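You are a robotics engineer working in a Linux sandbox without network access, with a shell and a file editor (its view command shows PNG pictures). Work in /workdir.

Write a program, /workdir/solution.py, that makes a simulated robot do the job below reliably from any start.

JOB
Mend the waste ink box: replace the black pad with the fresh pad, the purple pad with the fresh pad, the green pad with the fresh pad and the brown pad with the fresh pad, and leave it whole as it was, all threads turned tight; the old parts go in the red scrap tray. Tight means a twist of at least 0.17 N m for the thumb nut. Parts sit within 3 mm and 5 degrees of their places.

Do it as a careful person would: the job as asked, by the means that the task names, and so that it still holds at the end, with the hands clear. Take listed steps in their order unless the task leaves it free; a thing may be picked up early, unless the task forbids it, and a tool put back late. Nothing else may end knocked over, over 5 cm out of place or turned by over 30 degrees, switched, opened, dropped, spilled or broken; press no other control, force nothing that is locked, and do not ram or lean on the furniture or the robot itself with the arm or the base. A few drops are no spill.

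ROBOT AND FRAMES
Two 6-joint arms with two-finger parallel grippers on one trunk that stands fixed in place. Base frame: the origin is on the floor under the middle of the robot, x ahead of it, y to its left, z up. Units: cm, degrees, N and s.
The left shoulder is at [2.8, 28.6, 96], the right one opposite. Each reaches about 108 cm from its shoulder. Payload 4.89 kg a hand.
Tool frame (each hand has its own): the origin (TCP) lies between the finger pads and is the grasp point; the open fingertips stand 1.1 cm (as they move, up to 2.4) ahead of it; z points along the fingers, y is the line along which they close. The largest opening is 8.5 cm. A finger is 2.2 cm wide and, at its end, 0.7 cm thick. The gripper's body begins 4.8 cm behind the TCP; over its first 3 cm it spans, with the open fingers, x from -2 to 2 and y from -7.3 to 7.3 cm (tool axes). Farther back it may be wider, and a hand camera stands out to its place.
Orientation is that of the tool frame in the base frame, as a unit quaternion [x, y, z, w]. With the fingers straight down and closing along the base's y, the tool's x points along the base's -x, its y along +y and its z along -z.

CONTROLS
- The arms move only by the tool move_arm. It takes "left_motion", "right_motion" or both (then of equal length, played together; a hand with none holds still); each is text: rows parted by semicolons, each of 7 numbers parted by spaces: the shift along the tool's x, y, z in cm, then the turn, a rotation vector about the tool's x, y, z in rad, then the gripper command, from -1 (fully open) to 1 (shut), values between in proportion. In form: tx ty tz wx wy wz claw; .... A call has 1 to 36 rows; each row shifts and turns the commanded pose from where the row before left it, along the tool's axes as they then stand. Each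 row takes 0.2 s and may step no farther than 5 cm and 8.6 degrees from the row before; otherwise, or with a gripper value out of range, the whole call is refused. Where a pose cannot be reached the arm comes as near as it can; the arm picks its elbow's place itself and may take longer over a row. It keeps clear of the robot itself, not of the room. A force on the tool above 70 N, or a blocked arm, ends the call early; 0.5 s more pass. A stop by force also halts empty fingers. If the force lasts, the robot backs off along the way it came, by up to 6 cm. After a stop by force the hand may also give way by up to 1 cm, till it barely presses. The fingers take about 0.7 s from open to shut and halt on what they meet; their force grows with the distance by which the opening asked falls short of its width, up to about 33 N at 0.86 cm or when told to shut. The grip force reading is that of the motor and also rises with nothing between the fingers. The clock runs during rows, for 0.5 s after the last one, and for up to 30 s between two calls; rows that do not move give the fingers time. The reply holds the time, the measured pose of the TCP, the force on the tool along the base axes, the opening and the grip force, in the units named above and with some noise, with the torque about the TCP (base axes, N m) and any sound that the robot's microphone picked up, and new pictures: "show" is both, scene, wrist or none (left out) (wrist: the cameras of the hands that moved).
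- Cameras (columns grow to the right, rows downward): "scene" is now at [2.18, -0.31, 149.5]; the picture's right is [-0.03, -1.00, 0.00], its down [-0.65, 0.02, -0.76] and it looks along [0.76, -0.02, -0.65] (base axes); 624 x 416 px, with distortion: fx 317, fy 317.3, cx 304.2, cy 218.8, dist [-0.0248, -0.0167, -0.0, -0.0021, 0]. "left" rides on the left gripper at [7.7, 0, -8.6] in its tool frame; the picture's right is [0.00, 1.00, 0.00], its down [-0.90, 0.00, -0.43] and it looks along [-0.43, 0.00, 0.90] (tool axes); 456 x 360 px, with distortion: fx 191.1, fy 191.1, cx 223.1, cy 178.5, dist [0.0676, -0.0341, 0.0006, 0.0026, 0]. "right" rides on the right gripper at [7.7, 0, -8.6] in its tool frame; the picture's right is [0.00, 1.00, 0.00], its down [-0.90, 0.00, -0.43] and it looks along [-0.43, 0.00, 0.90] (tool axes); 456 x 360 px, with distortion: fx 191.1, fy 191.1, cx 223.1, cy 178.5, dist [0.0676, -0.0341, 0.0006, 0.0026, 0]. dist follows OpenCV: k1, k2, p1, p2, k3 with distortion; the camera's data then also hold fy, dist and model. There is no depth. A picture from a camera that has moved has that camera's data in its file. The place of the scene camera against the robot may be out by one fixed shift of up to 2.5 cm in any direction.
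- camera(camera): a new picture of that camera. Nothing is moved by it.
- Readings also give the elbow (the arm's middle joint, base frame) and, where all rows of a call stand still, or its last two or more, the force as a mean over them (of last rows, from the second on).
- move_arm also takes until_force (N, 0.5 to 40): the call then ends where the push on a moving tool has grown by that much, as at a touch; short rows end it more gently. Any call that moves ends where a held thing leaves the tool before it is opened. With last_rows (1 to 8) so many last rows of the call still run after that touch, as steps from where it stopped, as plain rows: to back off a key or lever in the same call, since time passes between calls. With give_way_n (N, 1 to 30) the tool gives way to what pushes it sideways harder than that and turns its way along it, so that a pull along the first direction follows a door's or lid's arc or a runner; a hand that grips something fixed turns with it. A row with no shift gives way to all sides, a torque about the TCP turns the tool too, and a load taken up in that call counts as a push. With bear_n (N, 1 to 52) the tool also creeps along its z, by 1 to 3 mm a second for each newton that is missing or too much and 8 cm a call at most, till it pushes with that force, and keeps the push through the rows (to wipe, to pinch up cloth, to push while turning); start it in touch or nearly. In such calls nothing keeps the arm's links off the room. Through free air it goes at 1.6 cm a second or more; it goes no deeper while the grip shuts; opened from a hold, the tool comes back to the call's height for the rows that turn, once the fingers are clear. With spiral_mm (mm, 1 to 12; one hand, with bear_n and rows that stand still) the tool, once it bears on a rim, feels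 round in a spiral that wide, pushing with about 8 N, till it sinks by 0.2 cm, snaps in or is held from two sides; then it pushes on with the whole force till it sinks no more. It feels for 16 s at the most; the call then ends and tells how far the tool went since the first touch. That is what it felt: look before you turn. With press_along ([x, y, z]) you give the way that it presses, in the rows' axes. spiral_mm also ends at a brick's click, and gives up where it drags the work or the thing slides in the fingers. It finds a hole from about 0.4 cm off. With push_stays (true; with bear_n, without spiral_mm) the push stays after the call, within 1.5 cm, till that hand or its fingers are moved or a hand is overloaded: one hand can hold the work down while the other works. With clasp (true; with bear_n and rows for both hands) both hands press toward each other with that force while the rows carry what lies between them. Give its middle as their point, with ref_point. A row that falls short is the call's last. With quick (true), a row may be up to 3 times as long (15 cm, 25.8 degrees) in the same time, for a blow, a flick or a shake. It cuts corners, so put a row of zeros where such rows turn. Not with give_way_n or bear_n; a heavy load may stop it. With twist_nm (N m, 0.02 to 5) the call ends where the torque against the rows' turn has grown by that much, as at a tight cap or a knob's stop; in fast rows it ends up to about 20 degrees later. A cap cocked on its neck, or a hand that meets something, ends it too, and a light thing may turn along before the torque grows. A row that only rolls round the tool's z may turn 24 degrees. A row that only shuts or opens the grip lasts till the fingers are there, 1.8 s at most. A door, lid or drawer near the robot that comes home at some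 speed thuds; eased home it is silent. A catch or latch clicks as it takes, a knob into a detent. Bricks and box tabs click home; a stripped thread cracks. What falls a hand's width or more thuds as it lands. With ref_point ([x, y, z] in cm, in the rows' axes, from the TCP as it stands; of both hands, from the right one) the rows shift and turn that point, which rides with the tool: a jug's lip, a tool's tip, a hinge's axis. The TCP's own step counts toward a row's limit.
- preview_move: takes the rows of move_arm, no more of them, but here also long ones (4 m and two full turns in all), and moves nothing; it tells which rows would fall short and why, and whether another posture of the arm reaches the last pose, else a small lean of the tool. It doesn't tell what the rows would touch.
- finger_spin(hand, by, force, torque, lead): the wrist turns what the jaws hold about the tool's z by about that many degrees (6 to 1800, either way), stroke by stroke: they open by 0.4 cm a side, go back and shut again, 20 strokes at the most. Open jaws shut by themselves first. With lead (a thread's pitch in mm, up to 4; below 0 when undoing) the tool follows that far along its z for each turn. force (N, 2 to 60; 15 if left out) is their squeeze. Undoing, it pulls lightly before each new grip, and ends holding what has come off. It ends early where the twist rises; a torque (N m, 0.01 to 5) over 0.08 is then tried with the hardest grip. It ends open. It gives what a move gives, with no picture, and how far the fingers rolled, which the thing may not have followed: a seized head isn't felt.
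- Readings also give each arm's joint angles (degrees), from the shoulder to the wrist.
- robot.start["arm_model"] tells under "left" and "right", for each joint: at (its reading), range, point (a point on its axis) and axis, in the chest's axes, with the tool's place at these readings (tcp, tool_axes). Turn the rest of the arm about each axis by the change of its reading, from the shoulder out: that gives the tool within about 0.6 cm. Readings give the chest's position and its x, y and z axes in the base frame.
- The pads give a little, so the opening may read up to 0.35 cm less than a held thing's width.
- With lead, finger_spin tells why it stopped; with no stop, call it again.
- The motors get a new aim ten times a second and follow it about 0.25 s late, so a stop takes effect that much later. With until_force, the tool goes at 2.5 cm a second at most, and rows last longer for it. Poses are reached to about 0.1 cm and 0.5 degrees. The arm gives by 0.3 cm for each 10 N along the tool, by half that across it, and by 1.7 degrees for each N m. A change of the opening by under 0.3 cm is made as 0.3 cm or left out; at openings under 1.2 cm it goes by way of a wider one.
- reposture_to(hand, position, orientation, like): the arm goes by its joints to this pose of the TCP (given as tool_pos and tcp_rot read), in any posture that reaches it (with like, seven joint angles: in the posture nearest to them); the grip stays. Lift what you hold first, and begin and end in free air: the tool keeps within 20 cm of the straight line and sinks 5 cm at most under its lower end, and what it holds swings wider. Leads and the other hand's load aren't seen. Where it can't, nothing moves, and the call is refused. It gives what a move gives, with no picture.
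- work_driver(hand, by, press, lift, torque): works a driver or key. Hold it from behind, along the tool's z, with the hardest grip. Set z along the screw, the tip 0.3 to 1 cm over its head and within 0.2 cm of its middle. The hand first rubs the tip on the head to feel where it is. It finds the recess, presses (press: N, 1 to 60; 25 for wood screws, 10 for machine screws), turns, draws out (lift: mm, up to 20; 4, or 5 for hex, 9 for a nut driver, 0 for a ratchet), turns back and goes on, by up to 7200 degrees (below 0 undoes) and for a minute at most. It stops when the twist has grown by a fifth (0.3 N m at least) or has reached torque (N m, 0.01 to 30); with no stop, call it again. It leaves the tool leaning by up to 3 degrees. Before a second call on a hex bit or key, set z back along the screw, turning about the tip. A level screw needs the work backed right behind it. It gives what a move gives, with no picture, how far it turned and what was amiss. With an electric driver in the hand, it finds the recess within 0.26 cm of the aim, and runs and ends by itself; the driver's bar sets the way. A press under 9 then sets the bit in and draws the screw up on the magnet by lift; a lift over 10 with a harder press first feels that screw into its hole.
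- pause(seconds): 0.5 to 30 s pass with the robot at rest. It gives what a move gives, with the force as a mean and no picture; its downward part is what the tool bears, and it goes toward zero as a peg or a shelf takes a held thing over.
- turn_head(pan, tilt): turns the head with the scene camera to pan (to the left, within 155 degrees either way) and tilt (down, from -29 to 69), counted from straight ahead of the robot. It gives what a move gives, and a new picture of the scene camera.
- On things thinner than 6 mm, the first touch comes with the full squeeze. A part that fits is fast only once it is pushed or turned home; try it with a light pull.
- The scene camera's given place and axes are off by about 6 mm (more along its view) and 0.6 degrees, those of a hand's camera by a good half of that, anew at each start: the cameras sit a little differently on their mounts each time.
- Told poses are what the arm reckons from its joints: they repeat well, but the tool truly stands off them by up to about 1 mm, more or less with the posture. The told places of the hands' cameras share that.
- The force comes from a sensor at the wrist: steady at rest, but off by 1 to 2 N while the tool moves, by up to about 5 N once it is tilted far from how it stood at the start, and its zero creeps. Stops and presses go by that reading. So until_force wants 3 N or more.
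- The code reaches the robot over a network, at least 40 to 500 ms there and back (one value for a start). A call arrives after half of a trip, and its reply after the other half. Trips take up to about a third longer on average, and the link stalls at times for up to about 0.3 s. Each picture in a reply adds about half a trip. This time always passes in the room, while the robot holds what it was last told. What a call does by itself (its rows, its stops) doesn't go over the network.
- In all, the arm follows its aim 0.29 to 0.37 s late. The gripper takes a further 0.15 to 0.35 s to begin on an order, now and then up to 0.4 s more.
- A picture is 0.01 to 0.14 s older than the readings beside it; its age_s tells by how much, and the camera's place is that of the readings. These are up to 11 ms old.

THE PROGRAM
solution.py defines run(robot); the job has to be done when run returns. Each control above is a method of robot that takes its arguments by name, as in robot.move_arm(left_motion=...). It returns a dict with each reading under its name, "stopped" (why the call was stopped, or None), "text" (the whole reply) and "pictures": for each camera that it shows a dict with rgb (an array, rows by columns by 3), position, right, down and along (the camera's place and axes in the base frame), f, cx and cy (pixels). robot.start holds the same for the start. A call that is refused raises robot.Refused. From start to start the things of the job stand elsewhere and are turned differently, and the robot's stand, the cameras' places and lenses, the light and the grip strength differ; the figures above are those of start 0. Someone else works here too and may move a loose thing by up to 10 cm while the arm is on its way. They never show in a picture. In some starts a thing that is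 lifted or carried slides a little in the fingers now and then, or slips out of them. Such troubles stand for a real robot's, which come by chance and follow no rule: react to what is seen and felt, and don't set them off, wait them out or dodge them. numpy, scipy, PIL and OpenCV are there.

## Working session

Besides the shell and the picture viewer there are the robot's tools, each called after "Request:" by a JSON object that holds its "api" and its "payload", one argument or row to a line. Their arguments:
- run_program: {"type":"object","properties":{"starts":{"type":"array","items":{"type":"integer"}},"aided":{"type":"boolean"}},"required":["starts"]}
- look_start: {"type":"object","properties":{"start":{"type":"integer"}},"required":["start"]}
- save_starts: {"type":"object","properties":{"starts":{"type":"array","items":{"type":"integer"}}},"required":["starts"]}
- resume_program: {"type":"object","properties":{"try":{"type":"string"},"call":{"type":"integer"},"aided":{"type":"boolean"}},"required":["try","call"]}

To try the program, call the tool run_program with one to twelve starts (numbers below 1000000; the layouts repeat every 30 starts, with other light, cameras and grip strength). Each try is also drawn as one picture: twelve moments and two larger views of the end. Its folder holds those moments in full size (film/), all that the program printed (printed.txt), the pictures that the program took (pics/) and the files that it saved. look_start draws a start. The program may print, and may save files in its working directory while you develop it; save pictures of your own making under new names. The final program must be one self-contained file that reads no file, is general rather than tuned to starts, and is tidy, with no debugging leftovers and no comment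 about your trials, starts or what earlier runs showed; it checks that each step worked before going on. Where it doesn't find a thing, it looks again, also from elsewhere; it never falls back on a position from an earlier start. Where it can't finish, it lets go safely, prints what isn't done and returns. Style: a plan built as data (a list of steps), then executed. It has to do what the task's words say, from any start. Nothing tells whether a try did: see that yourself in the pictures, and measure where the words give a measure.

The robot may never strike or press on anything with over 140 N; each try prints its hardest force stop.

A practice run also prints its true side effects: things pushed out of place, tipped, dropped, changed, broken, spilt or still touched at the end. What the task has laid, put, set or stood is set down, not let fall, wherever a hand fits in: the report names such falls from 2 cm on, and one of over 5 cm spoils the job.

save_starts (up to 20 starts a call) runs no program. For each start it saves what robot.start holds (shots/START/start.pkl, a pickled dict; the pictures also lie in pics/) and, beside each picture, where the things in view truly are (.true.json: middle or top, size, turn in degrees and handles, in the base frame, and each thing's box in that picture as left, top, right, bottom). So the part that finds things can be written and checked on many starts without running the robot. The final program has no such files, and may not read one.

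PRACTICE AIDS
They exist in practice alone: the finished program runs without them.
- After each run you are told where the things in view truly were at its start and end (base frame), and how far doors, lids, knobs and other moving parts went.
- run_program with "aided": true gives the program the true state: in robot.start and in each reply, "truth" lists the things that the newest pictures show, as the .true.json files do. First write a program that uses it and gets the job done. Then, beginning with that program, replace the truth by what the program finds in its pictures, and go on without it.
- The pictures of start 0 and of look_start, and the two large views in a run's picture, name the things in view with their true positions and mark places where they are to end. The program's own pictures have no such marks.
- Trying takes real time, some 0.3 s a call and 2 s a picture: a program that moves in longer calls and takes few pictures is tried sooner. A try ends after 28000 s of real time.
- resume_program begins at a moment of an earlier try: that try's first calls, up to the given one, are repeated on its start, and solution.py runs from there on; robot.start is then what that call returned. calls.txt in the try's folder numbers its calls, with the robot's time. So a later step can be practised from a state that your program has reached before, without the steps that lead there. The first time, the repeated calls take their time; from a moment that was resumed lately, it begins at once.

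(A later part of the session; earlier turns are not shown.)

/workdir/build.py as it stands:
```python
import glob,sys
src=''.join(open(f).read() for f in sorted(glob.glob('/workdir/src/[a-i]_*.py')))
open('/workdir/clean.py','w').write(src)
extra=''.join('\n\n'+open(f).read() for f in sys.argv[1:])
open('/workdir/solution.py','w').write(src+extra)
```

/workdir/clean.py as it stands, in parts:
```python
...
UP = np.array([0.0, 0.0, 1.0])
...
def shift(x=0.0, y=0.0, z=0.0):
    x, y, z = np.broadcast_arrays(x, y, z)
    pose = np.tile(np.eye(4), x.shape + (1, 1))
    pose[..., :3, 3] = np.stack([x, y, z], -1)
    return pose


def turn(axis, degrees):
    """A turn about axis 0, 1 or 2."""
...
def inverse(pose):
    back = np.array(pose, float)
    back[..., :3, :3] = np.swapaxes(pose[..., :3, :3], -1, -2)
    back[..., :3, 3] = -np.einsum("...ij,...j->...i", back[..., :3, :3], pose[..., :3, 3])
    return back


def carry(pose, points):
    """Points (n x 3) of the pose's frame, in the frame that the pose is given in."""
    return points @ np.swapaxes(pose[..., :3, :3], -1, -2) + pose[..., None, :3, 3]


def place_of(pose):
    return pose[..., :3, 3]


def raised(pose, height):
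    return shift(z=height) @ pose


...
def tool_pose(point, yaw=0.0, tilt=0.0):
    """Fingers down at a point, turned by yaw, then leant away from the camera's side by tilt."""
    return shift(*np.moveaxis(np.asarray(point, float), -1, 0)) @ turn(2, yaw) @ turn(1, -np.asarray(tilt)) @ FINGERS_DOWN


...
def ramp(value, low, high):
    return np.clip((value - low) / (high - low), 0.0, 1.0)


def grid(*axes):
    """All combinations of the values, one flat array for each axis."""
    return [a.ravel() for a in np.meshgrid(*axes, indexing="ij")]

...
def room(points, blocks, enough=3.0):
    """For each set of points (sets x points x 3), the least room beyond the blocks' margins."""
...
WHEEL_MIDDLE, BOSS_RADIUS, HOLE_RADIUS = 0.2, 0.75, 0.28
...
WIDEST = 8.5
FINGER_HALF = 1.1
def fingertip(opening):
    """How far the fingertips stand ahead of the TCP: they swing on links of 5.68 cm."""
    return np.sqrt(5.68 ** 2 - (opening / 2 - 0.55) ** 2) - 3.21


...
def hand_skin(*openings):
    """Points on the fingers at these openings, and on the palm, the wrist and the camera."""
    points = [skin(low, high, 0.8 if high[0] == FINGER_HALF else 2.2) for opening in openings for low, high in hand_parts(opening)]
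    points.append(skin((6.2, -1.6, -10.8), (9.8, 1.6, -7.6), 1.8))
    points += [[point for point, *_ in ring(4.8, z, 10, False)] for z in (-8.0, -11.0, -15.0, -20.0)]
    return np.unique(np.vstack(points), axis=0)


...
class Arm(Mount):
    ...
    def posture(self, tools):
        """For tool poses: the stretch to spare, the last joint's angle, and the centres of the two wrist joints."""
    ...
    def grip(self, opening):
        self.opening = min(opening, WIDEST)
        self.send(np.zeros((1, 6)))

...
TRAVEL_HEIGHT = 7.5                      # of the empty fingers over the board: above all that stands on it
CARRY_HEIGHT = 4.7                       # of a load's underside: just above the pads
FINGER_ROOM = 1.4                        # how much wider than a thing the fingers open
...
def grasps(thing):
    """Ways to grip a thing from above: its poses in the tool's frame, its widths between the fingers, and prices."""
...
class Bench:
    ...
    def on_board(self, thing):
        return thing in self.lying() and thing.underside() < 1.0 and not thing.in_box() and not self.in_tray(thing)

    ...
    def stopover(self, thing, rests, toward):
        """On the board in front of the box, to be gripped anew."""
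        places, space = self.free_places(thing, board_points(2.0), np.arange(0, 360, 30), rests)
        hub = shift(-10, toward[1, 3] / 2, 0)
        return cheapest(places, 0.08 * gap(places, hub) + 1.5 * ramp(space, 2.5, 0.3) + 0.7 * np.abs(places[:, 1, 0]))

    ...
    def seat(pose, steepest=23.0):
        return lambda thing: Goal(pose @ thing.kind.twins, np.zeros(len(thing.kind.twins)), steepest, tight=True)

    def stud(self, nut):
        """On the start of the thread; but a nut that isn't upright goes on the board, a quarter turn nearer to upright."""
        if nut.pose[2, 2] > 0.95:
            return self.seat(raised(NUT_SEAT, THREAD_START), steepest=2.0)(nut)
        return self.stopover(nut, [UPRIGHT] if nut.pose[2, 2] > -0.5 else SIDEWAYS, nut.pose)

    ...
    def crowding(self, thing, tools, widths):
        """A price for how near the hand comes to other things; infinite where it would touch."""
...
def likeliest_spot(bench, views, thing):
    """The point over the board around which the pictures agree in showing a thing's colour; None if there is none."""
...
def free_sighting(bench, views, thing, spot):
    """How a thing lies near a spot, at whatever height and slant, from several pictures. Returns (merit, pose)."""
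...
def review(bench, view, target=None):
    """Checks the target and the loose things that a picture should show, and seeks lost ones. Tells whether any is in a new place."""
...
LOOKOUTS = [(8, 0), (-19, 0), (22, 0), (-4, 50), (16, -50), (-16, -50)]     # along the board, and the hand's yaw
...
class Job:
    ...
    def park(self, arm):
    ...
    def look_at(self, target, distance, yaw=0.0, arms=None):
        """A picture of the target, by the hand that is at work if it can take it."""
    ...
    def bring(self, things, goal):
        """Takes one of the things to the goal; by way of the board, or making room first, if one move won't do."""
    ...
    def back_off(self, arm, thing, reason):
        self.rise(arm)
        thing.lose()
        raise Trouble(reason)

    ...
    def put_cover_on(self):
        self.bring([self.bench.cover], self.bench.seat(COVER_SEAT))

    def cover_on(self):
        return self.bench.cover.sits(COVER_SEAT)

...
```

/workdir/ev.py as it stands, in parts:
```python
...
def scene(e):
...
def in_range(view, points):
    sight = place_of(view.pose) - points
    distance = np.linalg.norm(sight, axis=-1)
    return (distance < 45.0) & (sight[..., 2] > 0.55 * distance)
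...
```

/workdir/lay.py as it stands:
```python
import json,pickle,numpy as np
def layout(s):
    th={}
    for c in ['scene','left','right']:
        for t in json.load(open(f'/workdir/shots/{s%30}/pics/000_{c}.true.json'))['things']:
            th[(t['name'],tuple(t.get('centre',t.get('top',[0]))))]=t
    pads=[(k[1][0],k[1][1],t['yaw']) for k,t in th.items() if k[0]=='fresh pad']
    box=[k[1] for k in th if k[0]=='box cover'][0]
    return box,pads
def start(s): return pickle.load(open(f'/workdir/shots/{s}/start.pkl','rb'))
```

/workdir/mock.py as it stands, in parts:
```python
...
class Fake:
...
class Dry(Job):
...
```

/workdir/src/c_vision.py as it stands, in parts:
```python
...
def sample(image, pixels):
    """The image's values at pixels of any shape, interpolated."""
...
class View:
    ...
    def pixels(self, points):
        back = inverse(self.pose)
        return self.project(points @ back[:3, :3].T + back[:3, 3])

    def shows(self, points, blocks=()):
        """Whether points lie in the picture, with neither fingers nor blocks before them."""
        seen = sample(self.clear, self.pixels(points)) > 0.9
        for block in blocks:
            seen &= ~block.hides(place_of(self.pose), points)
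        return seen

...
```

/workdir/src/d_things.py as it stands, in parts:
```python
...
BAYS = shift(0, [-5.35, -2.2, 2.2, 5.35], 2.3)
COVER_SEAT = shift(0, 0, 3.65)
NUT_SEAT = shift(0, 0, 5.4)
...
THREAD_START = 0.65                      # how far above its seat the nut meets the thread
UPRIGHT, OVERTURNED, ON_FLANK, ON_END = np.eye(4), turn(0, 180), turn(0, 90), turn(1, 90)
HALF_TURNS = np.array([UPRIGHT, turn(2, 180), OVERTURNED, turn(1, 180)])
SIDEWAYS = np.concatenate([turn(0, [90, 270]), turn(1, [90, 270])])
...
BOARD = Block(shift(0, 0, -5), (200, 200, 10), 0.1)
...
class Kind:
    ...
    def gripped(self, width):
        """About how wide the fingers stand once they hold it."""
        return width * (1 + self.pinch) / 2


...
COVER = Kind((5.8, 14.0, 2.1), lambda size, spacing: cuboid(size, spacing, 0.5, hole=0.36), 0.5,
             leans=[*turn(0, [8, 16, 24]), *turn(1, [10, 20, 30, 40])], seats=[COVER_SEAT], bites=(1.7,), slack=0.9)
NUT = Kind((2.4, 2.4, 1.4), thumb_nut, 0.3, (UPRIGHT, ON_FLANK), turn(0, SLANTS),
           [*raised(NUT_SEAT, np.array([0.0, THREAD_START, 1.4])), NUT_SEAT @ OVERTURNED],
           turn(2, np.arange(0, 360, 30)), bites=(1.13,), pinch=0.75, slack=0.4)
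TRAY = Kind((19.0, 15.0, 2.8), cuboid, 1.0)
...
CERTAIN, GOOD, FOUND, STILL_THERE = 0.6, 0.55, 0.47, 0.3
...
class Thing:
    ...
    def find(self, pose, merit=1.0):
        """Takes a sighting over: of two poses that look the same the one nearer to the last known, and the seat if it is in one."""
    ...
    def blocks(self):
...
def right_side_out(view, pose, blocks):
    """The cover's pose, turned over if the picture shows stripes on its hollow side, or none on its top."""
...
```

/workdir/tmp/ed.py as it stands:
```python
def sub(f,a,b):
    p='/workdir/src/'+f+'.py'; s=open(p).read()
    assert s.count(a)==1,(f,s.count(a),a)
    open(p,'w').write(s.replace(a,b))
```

View /workdir/tmp/a.png

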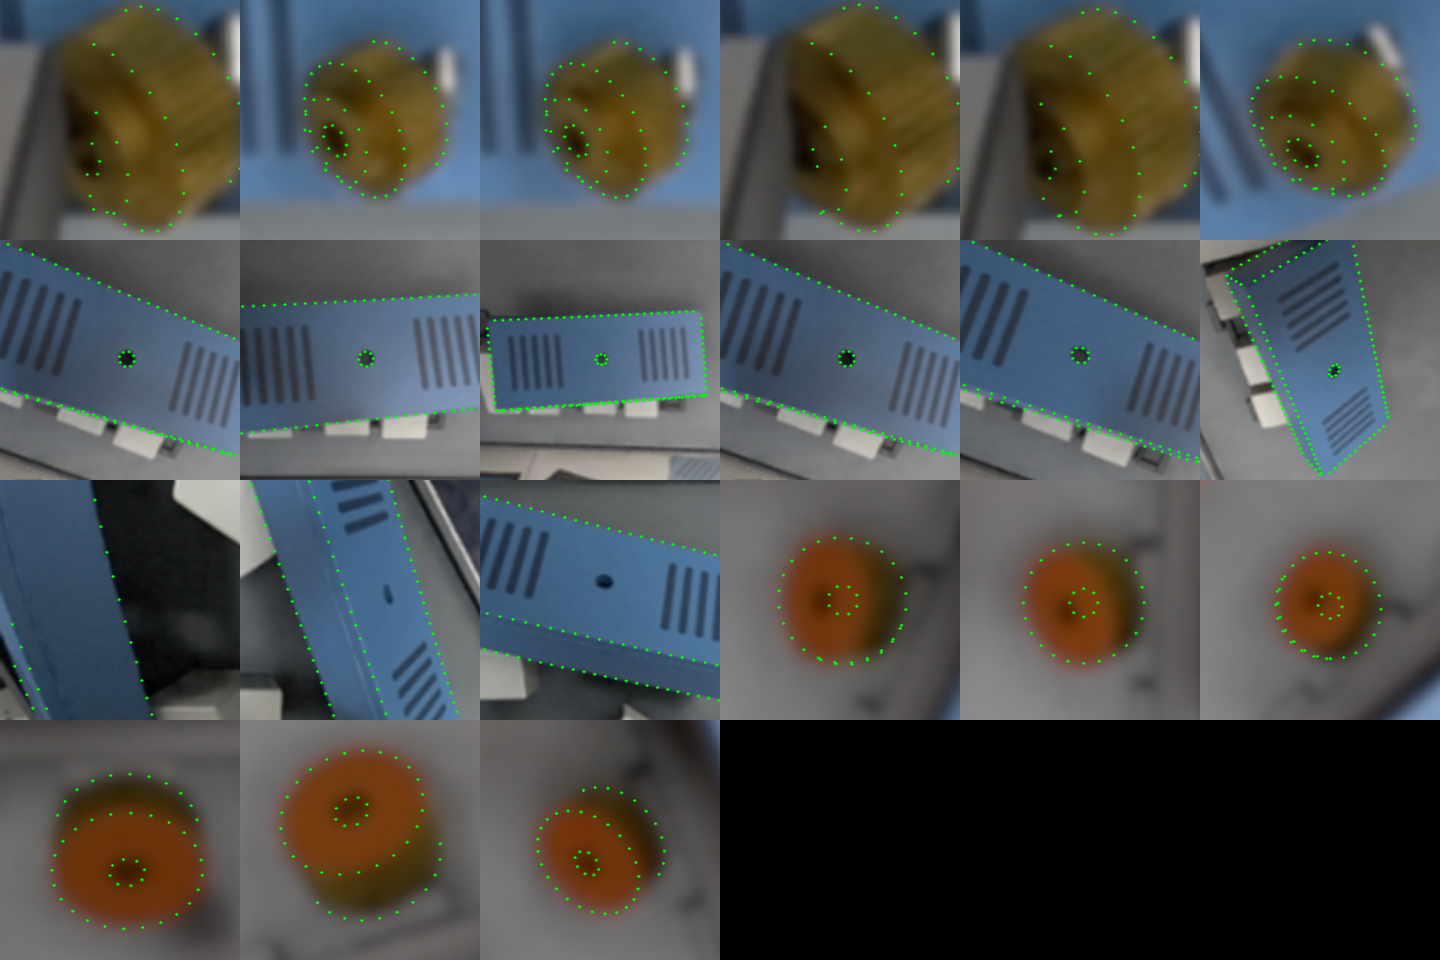

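```bash
cd /workdir && export OMP_NUM_THREADS=1 OPENBLAS_NUM_THREADS=1 && cat > ev15.py <<'E'
import glob,pickle,numpy as np
from ev import *
from multiprocessing import Pool
def go(f):
    out={}
    for e in pickle.load(open(f,'rb'))[::3]:
        v,B,things,load,extra=scene(e); L=np.log((v.rgb+6)/(v.grey+6))
        for t in things:
            if t.colour not in('red','yellow','brown') or not in_range(v,place_of(t.pose)): continue
            if t.colour=='red': P=carry(t.pose,np.stack(grid(np.arange(-8,8.1,1),np.arange(-6,6.1,1),[-1.0]),-1))
            elif t.tilt>3: P=place_of(t.pose)+np.stack(grid([-.4,0,.4],[-.4,0,.4],[0]),-1)
            else: P=carry(t.pose,t.kind.fine.spots[t.kind.fine.normals[:,2]>.5])
            P=P[v.shows(P,B.blocks(t))]
            if len(P): x=sample(L,v.pixels(P)); out.setdefault(t.colour+('_t' if t.tilt>3 else ''),[]).append(np.stack([x[:,0]-x[:,1],x[:,1]-x[:,2]],1))
    return f,{k:np.concatenate(v) for k,v in out.items()}
if __name__=='__main__':
    R=Pool(2).map(go,sorted(glob.glob('tmp/ds_019*.pkl')+glob.glob('tmp/ds_015*.pkl')+glob.glob('tmp/dl_021*54.pkl')))
    for k in('red','yellow','brown'):
        X=np.concatenate([r[k] for f,r in R if k in r]); print(k,len(X),'r-g',np.round(np.percentile(X[:,0],[1,10,50,90,99]),2),'g-b',np.round(np.percentile(X[:,1],[1,10,50,90,99,99.9]),2))
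    X=R[0][1]['yellow_t'] if 'dl_' in R[0][0] else R[-1][1]['yellow_t']; print('orange r-g',np.round(np.percentile(X[:,0],[1,10,50,90,99]),2),'g-b',np.round(np.percentile(X[:,1],[1,10,50,90,99]),2))
E
time python3 ev15.py
```

```text
red 26481 r-g [0.45 0.7  0.97 1.12 1.27] g-b [-0.05  0.05  0.14  0.21  0.28  0.33]
yellow 1622 r-g [0.09 0.22 0.28 0.37 0.66] g-b [0.58 0.87 1.04 1.23 1.35 1.39]
brown 2239 r-g [0.25 0.31 0.35 0.39 0.48] g-b [0.17 0.25 0.32 0.37 0.43 0.52]
orange r-g [-0.24  0.34  0.63  0.93  1.02] g-b [-0.29  1.01  1.19  1.29  1.37]
real	0m4.311s
user	0m7.676s
sys	0m0.371s
```

```bash
cd /workdir && cat tmp/ed.py - > tmp/e47.py <<'E'
sub('c_vision','''ramp(g - b, 0.3, 0.6) * ramp(r - g, -0.25, -0.05) * ramp(r - g, 0.8, 0.6),''','''ramp(g - b, 0.33, 0.6) * ramp(r - g, -0.25, -0.05),''')
# grips
sub('d_things','''    bites, pinch: how far down its sides the fingers reach, and to what share of its width they are told to shut.
''','''    grips: how far down its sides the fingers reach, how far off its middle as a share of its length,
        how much wider than it they open, and a price.
    pinch: to what share of its width the fingers are told to shut.
''')
sub('d_things','''twins=(UPRIGHT,), bites=(), pinch=0.9, slack=0.0):''','''twins=(UPRIGHT,), grips=(), pinch=0.9, slack=0.0):''')
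sub('d_things','''        self.bites, self.pinch, self.slack = bites, pinch, slack
''','''        self.grips, self.pinch, self.slack = np.array(grips), pinch, slack
''')
sub('d_things','''SLANTS = np.arange(15.0, 76.0, 15.0)
''','''FINGER_ROOM = 1.4                        # how much wider than a thing the fingers open as a rule
SLANTS = np.arange(15.0, 76.0, 15.0)
''')
sub('d_things','''BAYS, HALF_TURNS, bites=(2.1, 1.35), pinch=0.6, slack=1.4)''','''BAYS, HALF_TURNS, grips=[(2.1, 0, FINGER_ROOM, 0), (1.35, 0, FINGER_ROOM, 0.375)], pinch=0.6, slack=1.4)''')
sub('d_things','''seats=[COVER_SEAT], bites=(1.7,), slack=0.9)''','''seats=[COVER_SEAT], slack=0.9,
             grips=[(1.7, 0, FINGER_ROOM, 0), *[(bite, off, spare, price + 4 * abs(off)) for off in (0, -0.3, 0.3)
                                                for bite, spare, price in ((1.0, FINGER_ROOM, 3), (0.55, 0.6, 6))]])''')
sub('d_things','''bites=(1.13,), pinch=0.75, slack=0.4)''','''pinch=0.75, slack=0.4,
           grips=[(1.13, 0, FINGER_ROOM, 0), (0.83, 0, FINGER_ROOM, 0.4), *[(bite, side * off, FINGER_ROOM, price) for side in (-1, 1)
                                                                             for bite, off, price in ((0.67, 0.085, 1.0), (0.56, 0.29, 1.6))]])''')
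sub('g_bench','''FINGER_ROOM = 1.4                        # how much wider than a thing the fingers open
''','')
sub('g_bench','''# How far the fingers' ends stand beside and past the middle of the nut's wheel, and a price; shallow grips let the hand lean far.
NUT_GRIPS = np.array([(0, 0.63, 0), (0, 0.33, 0.4), (-0.2, 0.17, 1.0), (0.2, 0.17, 1.0), (-0.69, 0.06, 1.6), (0.69, 0.06, 1.6)])
''','')
sub('g_bench','''"price arm thing hold width place goal")''','''"price arm thing hold width opening place goal")''')
sub('g_bench','''its poses in the tool's frame, its widths between the fingers, and prices."""''','''its poses in the tool's frame, its widths with the fingers' openings, and prices."""''')
sub('g_bench','''TILTS, range(len(NUT_GRIPS if kind is NUT else kind.bites)))
    width = np.where(yaw % 180 == 0, size[1], size[0])
    yaw, tilt, style, width = (values[width < WIDEST - FINGER_ROOM] for values in (yaw, tilt, style, width))
    if kind is NUT:
        aside, ahead, price = NUT_GRIPS[style].T
        aims = shift(z=WHEEL_MIDDLE * (width > kind.size[2])) @ level @ tool_pose((0, 0, 0), yaw, tilt) @ shift(x=aside)
    else:
        bite, lean = np.array(kind.bites)[style], np.radians(tilt)
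        ahead, price = (bite / 2 - FINGER_HALF * np.abs(np.sin(lean))) / np.cos(lean), 0.5 * (max(kind.bites) - bite)
        aims = level @ tool_pose(np.outer((size[2] - bite) / 2, UP), yaw, tilt)
    tools = aims @ shift(z=ahead - fingertip(kind.gripped(width)))
    slope = np.degrees(np.arcsin(np.abs((thing.pose @ tools)[:, 2, 1])))
    fit = above_board(thing.pose @ tools, width)
    return inverse(tools[fit]), width[fit], (price + (tilt / 25) ** 2 + (slope / 8) ** 2)[fit]


def above_board(tools, widths):
    """Whether the fingertips stay off the board."""
    dip = np.abs(tools[:, 2, 0]) * FINGER_HALF + np.abs(tools[:, 2, 1]) * (widths + FINGER_ROOM) / 2
    return tools[:, 2, 3] + tools[:, 2, 2] * fingertip(widths) - dip > BOARD.margin
''','''TILTS, range(len(kind.grips)))
    length, width = np.where(yaw % 180 == 0, size[:2, None], size[1::-1, None])
    yaw, tilt, style, length, width = (values[width < WIDEST - FINGER_ROOM] for values in (yaw, tilt, style, length, width))
    bite, off, spare, price = kind.grips[style].T
    if kind is NUT:                      # it is round, so the grip leans with the hand
        ahead = bite - kind.size[2] / 2 + WHEEL_MIDDLE
        aims = shift(z=WHEEL_MIDDLE * (width > kind.size[2])) @ level @ tool_pose((0, 0, 0), yaw, tilt) @ shift(x=off * kind.size[0])
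    else:
        ahead = (bite / 2 - FINGER_HALF * np.abs(np.sin(np.radians(tilt)))) / np.cos(np.radians(tilt))
        aims = level @ turn(2, yaw) @ shift(off * length, 0, (size[2] - bite) / 2) @ tool_pose((0, 0, 0), 0, tilt)
    tools = aims @ shift(z=ahead - fingertip(kind.gripped(width)))
    slope = np.degrees(np.arcsin(np.abs((thing.pose @ tools)[:, 2, 1])))
    spans = np.stack([width, width + spare], -1)
    fit = above_board(thing.pose @ tools, spans)
    return inverse(tools[fit]), spans[fit], (price + (tilt / 25) ** 2 + (slope / 8) ** 2)[fit]


def above_board(tools, spans):
    """Whether the fingertips stay off the board."""
    dip = np.abs(tools[:, 2, 0]) * FINGER_HALF + np.abs(tools[:, 2, 1]) * spans[:, 1] / 2
    return tools[:, 2, 3] + tools[:, 2, 2] * fingertip(spans[:, 0]) - dip > BOARD.margin
''')
sub('g_bench','''UP * 0.55 * max(arm.load.kind.bites)]''','''UP * 0.55 * arm.load.kind.grips[0, 0]]''')
sub('g_bench','''    def crowding(self, thing, tools, widths):''','''    def crowding(self, thing, tools, spans):''')
sub('g_bench','''        for width in np.unique(widths):
            points = carry(tools[widths == width], hand_skin(width + FINGER_ROOM, thing.kind.gripped(width)))
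            prices[widths == width] = np.where(''','''        for width, opening in np.unique(spans, axis=0):
            alike = (spans == (width, opening)).all(1)
            points = carry(tools[alike], hand_skin(opening, thing.kind.gripped(width)))
            prices[alike] = np.where(''')
sub('g_bench','''            widths = np.array([thing.kind.size[np.abs(holds[0, 1, :3]).argmax()] if thing.kind is not NUT else NUT.size[0]])
''','''            spans = thing.kind.size[np.abs(holds[0, 1, :3]).argmax()] + np.array([[0.0, FINGER_ROOM]])
''')
sub('g_bench','''            holds, widths, prices = grasps(thing)
            prices = prices + self.crowding(thing, thing.pose @ inverse(holds), widths)''','''            holds, spans, prices = grasps(thing)
            prices = prices + self.crowding(thing, thing.pose @ inverse(holds), spans)''')
sub('g_bench','''above_board(ends, widths[how])''','''above_board(ends, spans[how])''')
sub('g_bench','''ends[batch], widths[how[batch]])''','''ends[batch], spans[how[batch]])''')
sub('g_bench','''holds[how[i]], widths[how[i]], places''','''holds[how[i]], *spans[how[i]], places''')
sub('h_job','''        arm.opening = move.width + FINGER_ROOM
''','''        arm.opening = move.opening
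''')
sub('h_job','''            arm.grip(move.width + FINGER_ROOM)
            self.back_off(''','''            arm.grip(move.opening)
            self.back_off(''')
sub('h_job','''            thing.pose = move.place
            arm.grip(move.width + FINGER_ROOM)
''','''            thing.pose = move.place
            arm.grip(move.opening)
''')
# righting
sub('g_bench','''    def stud(self, nut):
        """On the start of the thread; but a nut that isn't upright goes on the board, a quarter turn nearer to upright."""
        if nut.pose[2, 2] > 0.95:
            return self.seat(raised(NUT_SEAT, THREAD_START), steepest=2.0)(nut)
        return self.stopover(nut, [UPRIGHT] if nut.pose[2, 2] > -0.5 else SIDEWAYS, nut.pose)
''','''    def stud(self, thing):
        """The cover's seat, or the start of the thread for the nut. What isn't upright goes on the board, a quarter turn nearer to it."""
        if thing.pose[2, 2] > 0.95:
            return (self.seat(COVER_SEAT) if thing.kind is COVER else self.seat(raised(NUT_SEAT, THREAD_START), steepest=2.0))(thing)
        if thing.kind is COVER:          # a hand can't turn it about its length, so it has to stand on end in between
            return self.stopover(thing, [UPRIGHT] if thing.lie()[2, 2] > 0.5 or abs(thing.lie()[2, 1]) > 0.5 else SIDEWAYS[:2], thing.pose)
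        return self.stopover(thing, [UPRIGHT] if thing.pose[2, 2] > -0.5 else SIDEWAYS, thing.pose)
''')
sub('h_job','''self.bring([self.bench.cover], self.bench.seat(COVER_SEAT))''','''self.bring([self.bench.cover], self.bench.stud)''')
sub('h_job','''        return self.bench.on_board(self.bench.cover)
''','''        return self.bench.on_board(self.bench.cover) and not self.bench.cover.leans()
''')
sub('d_things','''    def lie(self):''','''    def leans(self):
        return np.abs(self.pose[2, :3]).max() < 0.98

    def lie(self):''')
sub('h_job','''        height = CARRY_HEIGHT if arm.load else TRAVEL_HEIGHT
        if low''','''        cover = self.bench.cover.pose
        height = CARRY_HEIGHT if arm.load else max(TRAVEL_HEIGHT, cover[2, 3] + COVER.height(cover) / 2 + 1.0)
        if low''')
# free search
sub('g_watch','''    return max(found, key=lambda sighting: sighting[0])


def strayed''','''    merit, pose = max(found, key=lambda sighting: sighting[0])
    for view in views if kind is COVER else ():
        pose = right_side_out(view, pose, blocks)
    return merit, pose


def strayed''')
sub('h_job','''        for things, along, yaw, distance in stations + [(wanted, *lookout, height) for lookout in LOOKOUTS]:
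            if any(thing.lost or thing.sought for thing in things):
                review(self.bench, self.look_at((-2.0, np.clip(along + aside, -24, 24), 0.0), distance, yaw + turned))
        self.vain_searches += any(thing.lost or thing.sought for thing in wanted)
        for thing in wanted:
            thing.sought = False
''','''        views = []
        for things, along, yaw, distance in stations + [(wanted, *lookout, height) for lookout in LOOKOUTS]:
            if any(thing.lost or thing.sought for thing in things):
                views.append(self.look_at((-2.0, np.clip(along + aside, -24, 24), 0.0), distance, yaw + turned))
                review(self.bench, views[-1])
        self.vain_searches += any(thing.lost or thing.sought for thing in wanted)
        for thing in wanted:
            doubtful, thing.sought = thing.lost or thing.sought, False
            if thing.kind is not TRAY and (doubtful or thing.leans()):
                self.examine(thing, likeliest_spot(self.bench, views, thing) if doubtful else place_of(thing.pose))

    def examine(self, thing, spot):
        """Looks closely, from three sides, at how a thing lies that is aslant or hard to make out."""
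        if spot is not None:
            views = [self.look_at(spot, 9.0, yaw) for yaw in (-60.0, 0.0, 60.0)]
            merit, pose = free_sighting(self.bench, views, thing, spot)
            if merit > FOUND and (thing.lost or thing.leans() or (merit > thing.merit and strayed(thing, pose))):
                thing.find(pose, merit)
                thing.sought = False
''')
E
python3 tmp/e47.py && python3 build.py && export OMP_NUM_THREADS=1 OPENBLAS_NUM_THREADS=1 && python3 ev14.py && cat mock.py | head -70 && cat mock2.py | head -50
```

```text
(46, 'yellow', 433, 447) spot err 0.4; merit 0.69 err [-0.14  0.03  0.24] tilt 137 / 137; dist [14, 20, 20]; 0.7 3.8 s
(46, 'yellow', 403, 418) spot err 0.5; merit 0.75 err [-0.12  0.13  0.22] tilt 136 / 137; dist [14, 14, 20]; 0.7 3.7 s
(49, 'blue', 236, 250) spot err 0.6; merit 0.85 err [-0.06  0.03 -0.04] tilt 34 / 36; dist [19, 19, 27]; 0.8 9.3 s
(49, 'blue', 250, 263) spot err 0.6; merit 0.75 err [-0.05  0.03 -0.04] tilt 35 / 36; dist [19, 21, 22]; 0.7 9.8 s
(53, 'blue', 102, 145) spot err 0.6; merit 0.67 err [-0.01 -0.04 -0.04] tilt 43 / 44; dist [16, 16, 19]; 0.9 6.4 s
(54, 'yellow', 303, 318) spot err 1.1; merit 0.82 err [-0.07 -0.2  -0.07] tilt 41 / 43; dist [22, 22, 29]; 0.7 1.1 s
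(54, 'yellow', 318, 332) spot err 0.6; merit 0.78 err [-0.08 -0.19  0.05] tilt 41 / 43; dist [19, 22, 24]; 0.6 1.1 s
# kinematic dry run of the planner: no physics, no pictures
import sys,time
from clean import *
import clean
from lay import *
class Fake:
    class Refused(Exception): pass
    def __init__(s,st):
        s.start=dict(st); s.rows=0; s.calls=0
        s.T={}
        for h in ('left','right'):
            T=shift(*st[h+'_tool_pos']); T[:3,:3]=Rotation.from_quat(st[h+'_tcp_rot']).as_matrix(); s.T[h]=T
    def move_arm(s,left_motion=None,right_motion=None,**kw):
        h='left' if left_motion else 'right'; rows=[list(map(float,r.split())) for r in (left_motion or right_motion).split(';')]
        assert len(rows)<=36
        for r in rows:
            assert np.linalg.norm(r[:3])<=5 and (np.linalg.norm(r[3:6])<=np.radians(8.6) or (not any(r[:5]) and abs(r[5])<=np.radians(24))),r
            s.T[h]=s.T[h]@nudge(r[:6])
        s.rows+=len(rows); s.calls+=1
        return {h+'_tool_pos':place_of(s.T[h]).copy(),h+'_tcp_rot':Rotation.from_matrix(s.T[h][:3,:3]).as_quat(),h+'_width':(1-rows[-1][6])*4.25+0.4,'stopped':'twist' if 'twist_nm' in kw else None}
Arm.look=lambda s: s.send(np.zeros((1,6))) and None
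clean.review=lambda *a: False
clean.regauge=lambda *a: False
class Dry(Job):
    def feel_nut(s,arm,doubt): Job.go(s,arm,tool_pose((0,0,10))); return 0.6
    def tighten(s,arm): s.grip_nut(arm,0,s.stroke_middle(arm)+60,1.5); arm.swing(-120); arm.grip(3.8); s.rise(arm); return .3
    def lower(s,arm,end,slow=0,beyond=0): return Job.lower(s,arm,end,slow,0)
    def nut_is_fast(s,arm): arm.glide(raised(arm.tool,1.2)); return False
    def put(s,move):
        Job.put(s,move)
        end=move.place@inverse(move.hold)
        s.log.append('%s%s%s(%.0f,%.0f)%.0f'%(move.arm.side[0].upper(),'*' if 'preparations' in move.goal.__qualname__ else ':',move.thing.colour[:3],*place_of(move.place)[:2],np.degrees(np.arccos(-end[2,2]))))
def dry(n,rng=None,verbose=False):
    b,pads=layout(n); rb=Fake(start(n)); j=Dry(rb); j.log=[]
    for a in j.arms: j.park(a); a.frame=shift(b[0],b[1],74.6)
    j.arms.sort(key=lambda arm: -arm.posture(tool_pose((0, 0, 10)))[0]); j.located=True
    for a in j.arms:
        j.look_at((-2.0, 0.0, 0.0), 21.5, arms=[a]); [j.look_at((0.0, 0.0, RIM_HEIGHT), 9.0, yaw, [a]) for yaw in (-80.0, 0.0, 80.0)]; j.gauged.append(a)
    for (da,dy,h) in SEARCH_VARIANTS:
        for along,yaw in LOOKOUTS: j.look_at((-2.0, np.clip(along+da,-24,24), 0.0), h, yaw+dy)
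        for along in range(-24,25,8): j.look_at((-2.0, along, 0.0), 14.0, dy)
    rb.rows=rb.calls=0
    B=j.bench
    B.tray.pose,B.tray.lost=shift(-3.5,-21,1.4),False
    for t,(x,y,w) in zip(B.fresh,pads): t.pose,t.lost=shift(x-b[0],y-b[1],1.9)@turn(2,w+90),False
    order=[3,2,1,0]
    if rng is not None:
        order=rng.permutation(4)
        for t in rng.choice(B.fresh,2):
            for _ in range(100):
                rest=PAD.rests[rng.choice([0,0,1,2])]
                p=shift(*(place_of(t.pose)[:2]+rng.uniform(-8,8,2)),PAD.height(rest)/2)@turn(2,rng.uniform(0,360))@rest
                if (place_of(p)[:2]>BOARD_LOW+1).all() and (place_of(p)[:2]<BOARD_HIGH-1).all() and room(carry(p,PAD.skin)[None],B.blocks(t)[1:])[0]>0.5: t.pose=p; break
    def tell(s):
        for c,i in zip(OLD_COLOURS,order): B.bays[c]=BAYS[i]; B.old[c]=Thing(c+' pad',PAD,c,BAYS[i],lost=False,stuck=True)
    t0=time.time()
    for step in PLAN[4:]:
        act=tell if step.action is Job.tell_pads_apart else step.action
        try: act(j,*step.about)
        except Trouble as e: j.log.append('FAIL %s: %s'%(step.aim,e)); break
        if not step.check(j,*step.about) and 'screw' not in step.aim: j.log.append('CHECK '+step.aim); break
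    print(n,np.round(b[:2]).astype(int),'%.0fs cpu %.0fs sim'%(time.time()-t0,rb.rows*.2+rb.calls*.8),' '.join(j.log),flush=True)
    return j
if __name__=='__main__':
    for n in eval(sys.argv[1]): dry(n,np.random.default_rng(int(sys.argv[2])*100+n) if len(sys.argv)>2 else None)
# dry run of righting the nut from odd poses
from mock import *
def dry2(n,seed):
    rng=np.random.default_rng(seed*100+n)
    b,pads=layout(n); rb=Fake(start(n)); j=Dry(rb); j.log=[]
    for a in j.arms: j.park(a); a.frame=shift(b[0],b[1],74.6)
    j.arms.sort(key=lambda arm: -arm.posture(tool_pose((0, 0, 10)))[0]); j.located=True; j.gauged=list(j.arms)
    B=j.bench; B.tray.pose,B.tray.lost=shift(-3.5,-21,1.4),False
    for t,bay in zip(B.fresh,BAYS): t.pose,t.lost=bay,False
    kind=rng.choice(['stud','inv','flank','lean','tray'])
    rest={'stud':OVERTURNED,'inv':OVERTURNED,'flank':ON_FLANK,'lean':turn(0,42),'tray':OVERTURNED}[kind]
    while True:
        p=shift(*rng.uniform(BOARD_LOW+1.3,BOARD_HIGH-1.3),{'flank':1.2,'lean':1.0}.get(kind,0.7))@turn(2,rng.uniform(0,360))@rest
        if kind=='tray': p=shift(*rng.uniform((-10.5,-26),(3.5,-16)),1.1)@rest; break
        if room(carry(p,NUT.skin)[None],B.blocks(B.nut)[1:])[0]>0.1: break
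    B.nut.pose=NUT_SEAT@OVERTURNED if kind=='stud' else p; p=B.nut.pose
    t0=time.time()
    try: j.screw_nut_on()
    except Trouble as e: j.log.append('FAIL %s'%e)
    print(n,np.round(b[:2]).astype(int),kind,np.round(place_of(p)[:2]),'%.0fs cpu'%(time.time()-t0),' '.join(j.log),flush=True)
if __name__=='__main__':
    for n in eval(sys.argv[1]): dry2(n,int(sys.argv[2]))
```

```bash
cd /workdir && export OMP_NUM_THREADS=1 OPENBLAS_NUM_THREADS=1 && cat > mock3.py <<'E'
# dry run of putting the cover on from odd poses
from mock import *
def dry3(n,seed):
    rng=np.random.default_rng(seed*100+n)
    b,pads=layout(n); rb=Fake(start(n)); j=Dry(rb); j.log=[]
    for a in j.arms: j.park(a); a.frame=shift(b[0],b[1],74.6)
    j.arms.sort(key=lambda arm: -arm.posture(tool_pose((0, 0, 10)))[0]); j.located=True; j.gauged=list(j.arms)
    B=j.bench; B.tray.pose,B.tray.lost=shift(-3.5,-21,1.4),False
    for t,bay in zip(B.fresh,BAYS): t.pose,t.lost=bay,False
    B.nut.pose=shift(2,-11,0.7)
    kind=rng.choice(['inv','edge','box','box','invbox'])
    sk=COVER.skin; sk=sk[(sk[:,2]>-1)|(np.abs(sk[:,0])>2.8)|(np.abs(sk[:,1])>6.9)]
    while True:
        if kind in('inv','edge'):
            rest={'inv':OVERTURNED,'edge':turn(1,90)}[kind]
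            p=shift(*rng.uniform((-13,-9),(-4,16)),COVER.height(rest)/2)@turn(2,rng.normal(0,25)+180*rng.integers(2))@rest
            if room(carry(p,sk)[None],B.blocks(B.cover)[1:])[0]>-0.1: break
        else:
            lean=rng.uniform(15,60); rest=turn(1,-lean)@(OVERTURNED if kind=='invbox' else UPRIGHT)
            p=shift(-12,rng.uniform(-3,8),COVER.height(rest)/2)@turn(2,rng.normal(0,6))@rest
            while room(carry(p,sk)[None],B.blocks(B.cover)[1:3]+[t.blocks()[0] for t in B.fresh])[0]>-0.12 and p[0,3]<0: p=shift(0.1)@p
            kind+='%.0f'%lean; break
    B.cover.pose=p
    t0=time.time()
    try:
        for _ in range(4):
            if not j.cover_on(): j.put_cover_on()
    except Trouble as e: j.log.append('FAIL %s'%e)
    print(n,np.round(b[:2]).astype(int),kind,np.round(place_of(p)[:2]),'%.0fs cpu'%(time.time()-t0),' '.join(j.log),j.cover_on(),flush=True)
if __name__=='__main__':
    for n in eval(sys.argv[1]): dry3(n,int(sys.argv[2]))
E
(python3 mock3.py "range(0,30)" 1 > tmp/m1.txt 2>&1 &  python3 mock.py "range(0,30,3)" > tmp/m2.txt 2>&1; wait); cat tmp/m1.txt tmp/m2.txt
```

```text
Traceback (most recent call last):
  File "/workdir/mock3.py", line 31, in <module>
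    for n in eval(sys.argv[1]): dry3(n,int(sys.argv[2]))
                                ~~~~^^^^^^^^^^^^^^^^^^^^
  File "/workdir/mock3.py", line 27, in dry3
    if not j.cover_on(): j.put_cover_on()
                         ~~~~~~~~~~~~~~^^
  File "/workdir/clean.py", line 1641, in put_cover_on
    self.bring([self.bench.cover], self.bench.stud)
    ~~~~~~~~~~^^^^^^^^^^^^^^^^^^^^^^^^^^^^^^^^^^^^^
  File "/workdir/clean.py", line 1398, in bring
    if self.pick(move):
       ~~~~~~~~~^^^^^^
  File "/workdir/clean.py", line 1414, in pick
    if thing.kind is COVER and judge(arm.look(), COVER, thing.colour, thing.pose, IN_PLACE, self.bench.blocks(thing))[0] < STILL_THERE:
                               ~~~~~^^^^^^^^^^^^^^^^^^^^^^^^^^^^^^^^^^^^^^^^^^^^^^^^^^^^^^^^^^^^^^^^^^^^^^^^^^^^^^^^^
  File "/workdir/clean.py", line 646, in judge
    pose = settle([view], kind.fine, pose, doubt, blocks, frame)
  File "/workdir/clean.py", line 457, in settle
    return scene(fit_edges(scene, doubt[doubt > 0], (4.0, 3.0, 2.0, 1.5))[0])[0][2]
                 ~~~~~~~~~^^^^^^^^^^^^^^^^^^^^^^^^^^^^^^^^^^^^^^^^^^^^^^^
  File "/workdir/clean.py", line 422, in fit_edges
    points, along, _, seen = view.facing_edges(shape, pose, blocks)
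                             ^^^^^^^^^^^^^^^^^
AttributeError: 'NoneType' object has no attribute 'facing_edges'
Traceback (most recent call last):
  File "/workdir/mock.py", line 65, in <module>
    for n in eval(sys.argv[1]): dry(n,np.random.default_rng(int(sys.argv[2])*100+n) if len(sys.argv)>2 else None)
                                ~~~^^^^^^^^^^^^^^^^^^^^^^^^^^^^^^^^^^^^^^^^^^^^^^^^^^^^^^^^^^^^^^^^^^^^^^^^^^^^^^
  File "/workdir/mock.py", line 59, in dry
    try: act(j,*step.about)
         ~~~^^^^^^^^^^^^^^^
  File "/workdir/clean.py", line 1605, in take_cover_off
    self.bring([self.bench.cover], self.bench.aside)
    ~~~~~~~~~~^^^^^^^^^^^^^^^^^^^^^^^^^^^^^^^^^^^^^^
  File "/workdir/clean.py", line 1398, in bring
    if self.pick(move):
       ~~~~~~~~~^^^^^^
  File "/workdir/clean.py", line 1414, in pick
    if thing.kind is COVER and judge(arm.look(), COVER, thing.colour, thing.pose, IN_PLACE, self.bench.blocks(thing))[0] < STILL_THERE:
                               ~~~~~^^^^^^^^^^^^^^^^^^^^^^^^^^^^^^^^^^^^^^^^^^^^^^^^^^^^^^^^^^^^^^^^^^^^^^^^^^^^^^^^^
  File "/workdir/clean.py", line 646, in judge
    pose = settle([view], kind.fine, pose, doubt, blocks, frame)
  File "/workdir/clean.py", line 457, in settle
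    return scene(fit_edges(scene, doubt[doubt > 0], (4.0, 3.0, 2.0, 1.5))[0])[0][2]
                 ~~~~~~~~~^^^^^^^^^^^^^^^^^^^^^^^^^^^^^^^^^^^^^^^^^^^^^^^
  File "/workdir/clean.py", line 422, in fit_edges
    points, along, _, seen = view.facing_edges(shape, pose, blocks)
                             ^^^^^^^^^^^^^^^^^
AttributeError: 'NoneType' object has no attribute 'facing_edges'
```

```bash
cd /workdir && export OMP_NUM_THREADS=1 OPENBLAS_NUM_THREADS=1 && sed -i 's/^clean.regauge=lambda \*a: False/clean.regauge=lambda *a: False\nclean.judge=lambda *a: (1.0,a[3])/' mock.py && (python3 mock3.py "range(0,30)" 1 > tmp/m1.txt 2>&1 &  python3 mock.py "range(0,30,3)" > tmp/m2.txt 2>&1; wait); cat tmp/m1.txt tmp/m2.txt
```

```text
0 [87 -3] box42 [-6.  0.] 2s cpu R:blu(-10,-0)0 R:blu(0,0)7 True
1 [ 82 -13] edge [-10.  11.] 3s cpu R:blu(-10,12)45 L:blu(-10,6)45 R:blu(0,0)0 True
2 [87  2] box41 [-5.  6.] 2s cpu L:blu(-10,4)0 L:blu(0,0)7 True
3 [82 -8] box25 [-6. -1.] 2s cpu R:blu(-10,-0)0 R:blu(0,0)0 True
4 [ 77 -13] box46 [-5. -1.] 6s cpu FAIL no hand can move the cover False
5 [87 -3] edge [-9. -4.] 3s cpu R:blu(-10,-2)45 L:blu(-10,-0)45 R:blu(0,0)7 True
6 [87 -3] box17 [-7. -2.] 0s cpu L:blu(0,0)14 True
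7 [77  2] inv [-11.   8.] 3s cpu L:blu(-10,12)45 L:blu(-10,4)45 L:blu(0,0)0 True
8 [82 -3] inv [-9.  6.] 3s cpu R:blu(-10,-2)45 R:blu(-10,-0)45 R:blu(0,0)0 True
9 [87  2] box53 [-4.  5.] 7s cpu FAIL no hand can move the cover False
10 [87 -8] box38 [-5.  5.] 2s cpu R:blu(-10,2)0 R:blu(0,0)0 True
11 [82 -3] box23 [-6.  3.] 2s cpu R:blu(-10,2)14 R:blu(0,0)0 True
12 [77  7] inv [-10.   9.] 3s cpu L:blu(-10,12)45 L:blu(-10,6)45 L:blu(0,0)0 True
13 [87 -8] edge [-7. -2.] 3s cpu R:blu(-10,-0)45 R:blu(-10,-0)45 R:blu(0,0)0 True
14 [77  7] inv [-10.   4.] 3s cpu L:blu(-10,2)45 L:blu(-10,2)45 L:blu(0,0)0 True
15 [82 -8] box42 [-6.  3.] 2s cpu R:blu(-10,2)0 R:blu(0,0)0 True
16 [ 87 -13] edge [-5. 15.] 3s cpu R:blu(-10,8)45 R:blu(-10,4)45 R:blu(0,0)0 True
17 [82  2] inv [-10.  -1.] 3s cpu L:blu(-10,-0)45 R:blu(-10,-0)45 L:blu(0,0)0 True
18 [77  7] edge [-9. 13.] 3s cpu L:blu(-10,12)45 L:blu(-10,6)45 L:blu(0,0)0 True
19 [82  2] box48 [-4.  6.] 6s cpu FAIL no hand can move the cover False
20 [82  2] edge [-8.  5.] 3s cpu L:blu(-10,4)45 L:blu(-10,2)45 L:blu(0,0)0 True
21 [77 -8] edge [-10.  12.] 3s cpu R:blu(-10,12)45 R:blu(-10,4)45 R:blu(0,0)0 True
22 [82  2] invbox23 [-6.  1.] 3s cpu L:blu(-10,-0)45 R:blu(-10,-0)45 L:blu(0,0)0 True
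23 [87  2] inv [-7. 14.] 3s cpu L:blu(-10,12)45 L:blu(-10,6)45 L:blu(0,0)7 True
24 [87 -8] invbox50 [-4.  8.] 6s cpu FAIL no hand can move the cover False
25 [87 -3] box37 [-6.  1.] 2s cpu R:blu(-10,2)0 R:blu(0,0)7 True
26 [77 -8] edge [-8. -6.] 3s cpu R:blu(-10,-2)45 R:blu(-10,-0)45 R:blu(0,0)0 True
27 [87  2] box24 [-6.  0.] 2s cpu L:blu(-10,-0)7 L:blu(0,0)7 True
28 [87  2] box36 [-6.  2.] 2s cpu L:blu(-10,2)0 L:blu(0,0)7 True
29 [82  2] box26 [-6.  7.] 2s cpu L:blu(-10,4)0 L:blu(0,0)0 True
0 [87 -3] 9s cpu 356s sim R:yel(-7,-9)0 L:blu(2,17)7 R:bla(-10,-20)14 R:whi(0,5)14 R:pur(-3,-17)7 R:whi(0,2)7 R:gre(1,-20)0 R:whi(0,-2)21 R:bro(-6,-24)0 L:whi(0,-5)21 L:blu(0,0)14 R:yel(0,0)0
3 [82 -8] 9s cpu 341s sim R:yel(0,-11)0 R:blu(-10,8)0 R:bla(-10,-20)0 R:whi(0,5)0 R:pur(-6,-20)0 R:whi(0,2)0 R:gre(-3,-20)0 R:whi(0,-2)7 R:bro(1,-20)0 L:whi(0,-5)14 R:blu(0,0)0 R:yel(0,0)0
6 [87 -3] 9s cpu 345s sim R:yel(-7,-9)0 R:blu(-11,22)14 R:bla(-10,-20)14 R:whi(0,5)14 R:pur(-3,-17)7 R:whi(0,2)7 R:gre(1,-20)0 R:whi(0,-2)14 R:bro(-6,-24)0 L:whi(0,-5)21 R:blu(0,0)14 R:yel(0,0)0
9 [87  2] 9s cpu 358s sim L:yel(-7,-9)0 L:blu(-11,10)7 L:bla(-10,-20)14 L:whi(0,5)0 L:pur(-6,-20)14 L:whi(0,2)7 R:gre(0,-17)7 L:whi(0,-2)7 R:bro(0,-20)7 L:whi(0,-5)14 L:blu(0,0)7 L:yel(0,0)0
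12 [77  7] 9s cpu 343s sim L:yel(-7,-9)0 L:blu(-11,1)0 L:bla(-6,-17)0 L:whi(0,5)0 L:pur(-1,-20)0 L:whi(0,2)0 L:gre(-6,-25)0 L:whi(0,-2)0 L:bro(2,-20)7 L:whi(0,-5)0 L:blu(0,0)0 L:yel(0,0)0
15 [82 -8] 9s cpu 337s sim R:yel(-7,-9)0 R:blu(1,19)14 R:bla(-10,-20)0 R:whi(0,5)0 R:pur(-6,-20)0 R:whi(0,2)0 R:gre(-3,-20)0 R:whi(0,-2)0 R:bro(1,-20)0 R:whi(0,-5)14 R:blu(0,0)14 R:yel(0,0)0
18 [77  7] 9s cpu 346s sim L:yel(-7,-9)0 L:blu(-7,11)0 L:bla(-6,-17)0 L:whi(0,5)0 L:pur(-1,-20)0 L:whi(0,2)0 L:gre(-6,-25)0 L:whi(0,-2)0 L:bro(2,-20)7 L:whi(0,-5)7 L:blu(0,0)0 L:yel(0,0)0
21 [77 -8] 9s cpu 332s sim R:yel(-7,-9)0 R:blu(-12,-5)0 R:bla(-10,-20)0 R:whi(0,5)0 R:pur(-6,-20)0 R:whi(0,2)0 R:gre(-3,-20)0 R:whi(0,-2)0 R:bro(1,-20)0 R:whi(0,-5)7 R:blu(0,0)0 R:yel(0,0)0
24 [87 -8] 8s cpu 329s sim R:yel(-7,-9)0 R:blu(-11,1)0 R:bla(-10,-20)7 R:whi(0,5)7 R:pur(-6,-20)0 R:whi(0,2)0 R:gre(-3,-20)0 R:whi(0,-2)14 R:bro(1,-20)0 R:whi(0,-5)14 R:blu(0,0)0 R:yel(0,0)0
27 [87  2] 9s cpu 357s sim L:yel(-7,-9)0 L:blu(-11,1)7 L:bla(-10,-20)14 L:whi(0,5)0 L:pur(-6,-20)14 L:whi(0,2)7 R:gre(0,-17)7 L:whi(0,-2)14 R:bro(0,-20)7 L:whi(0,-5)14 L:blu(0,0)7 L:yel(0,0)0
```

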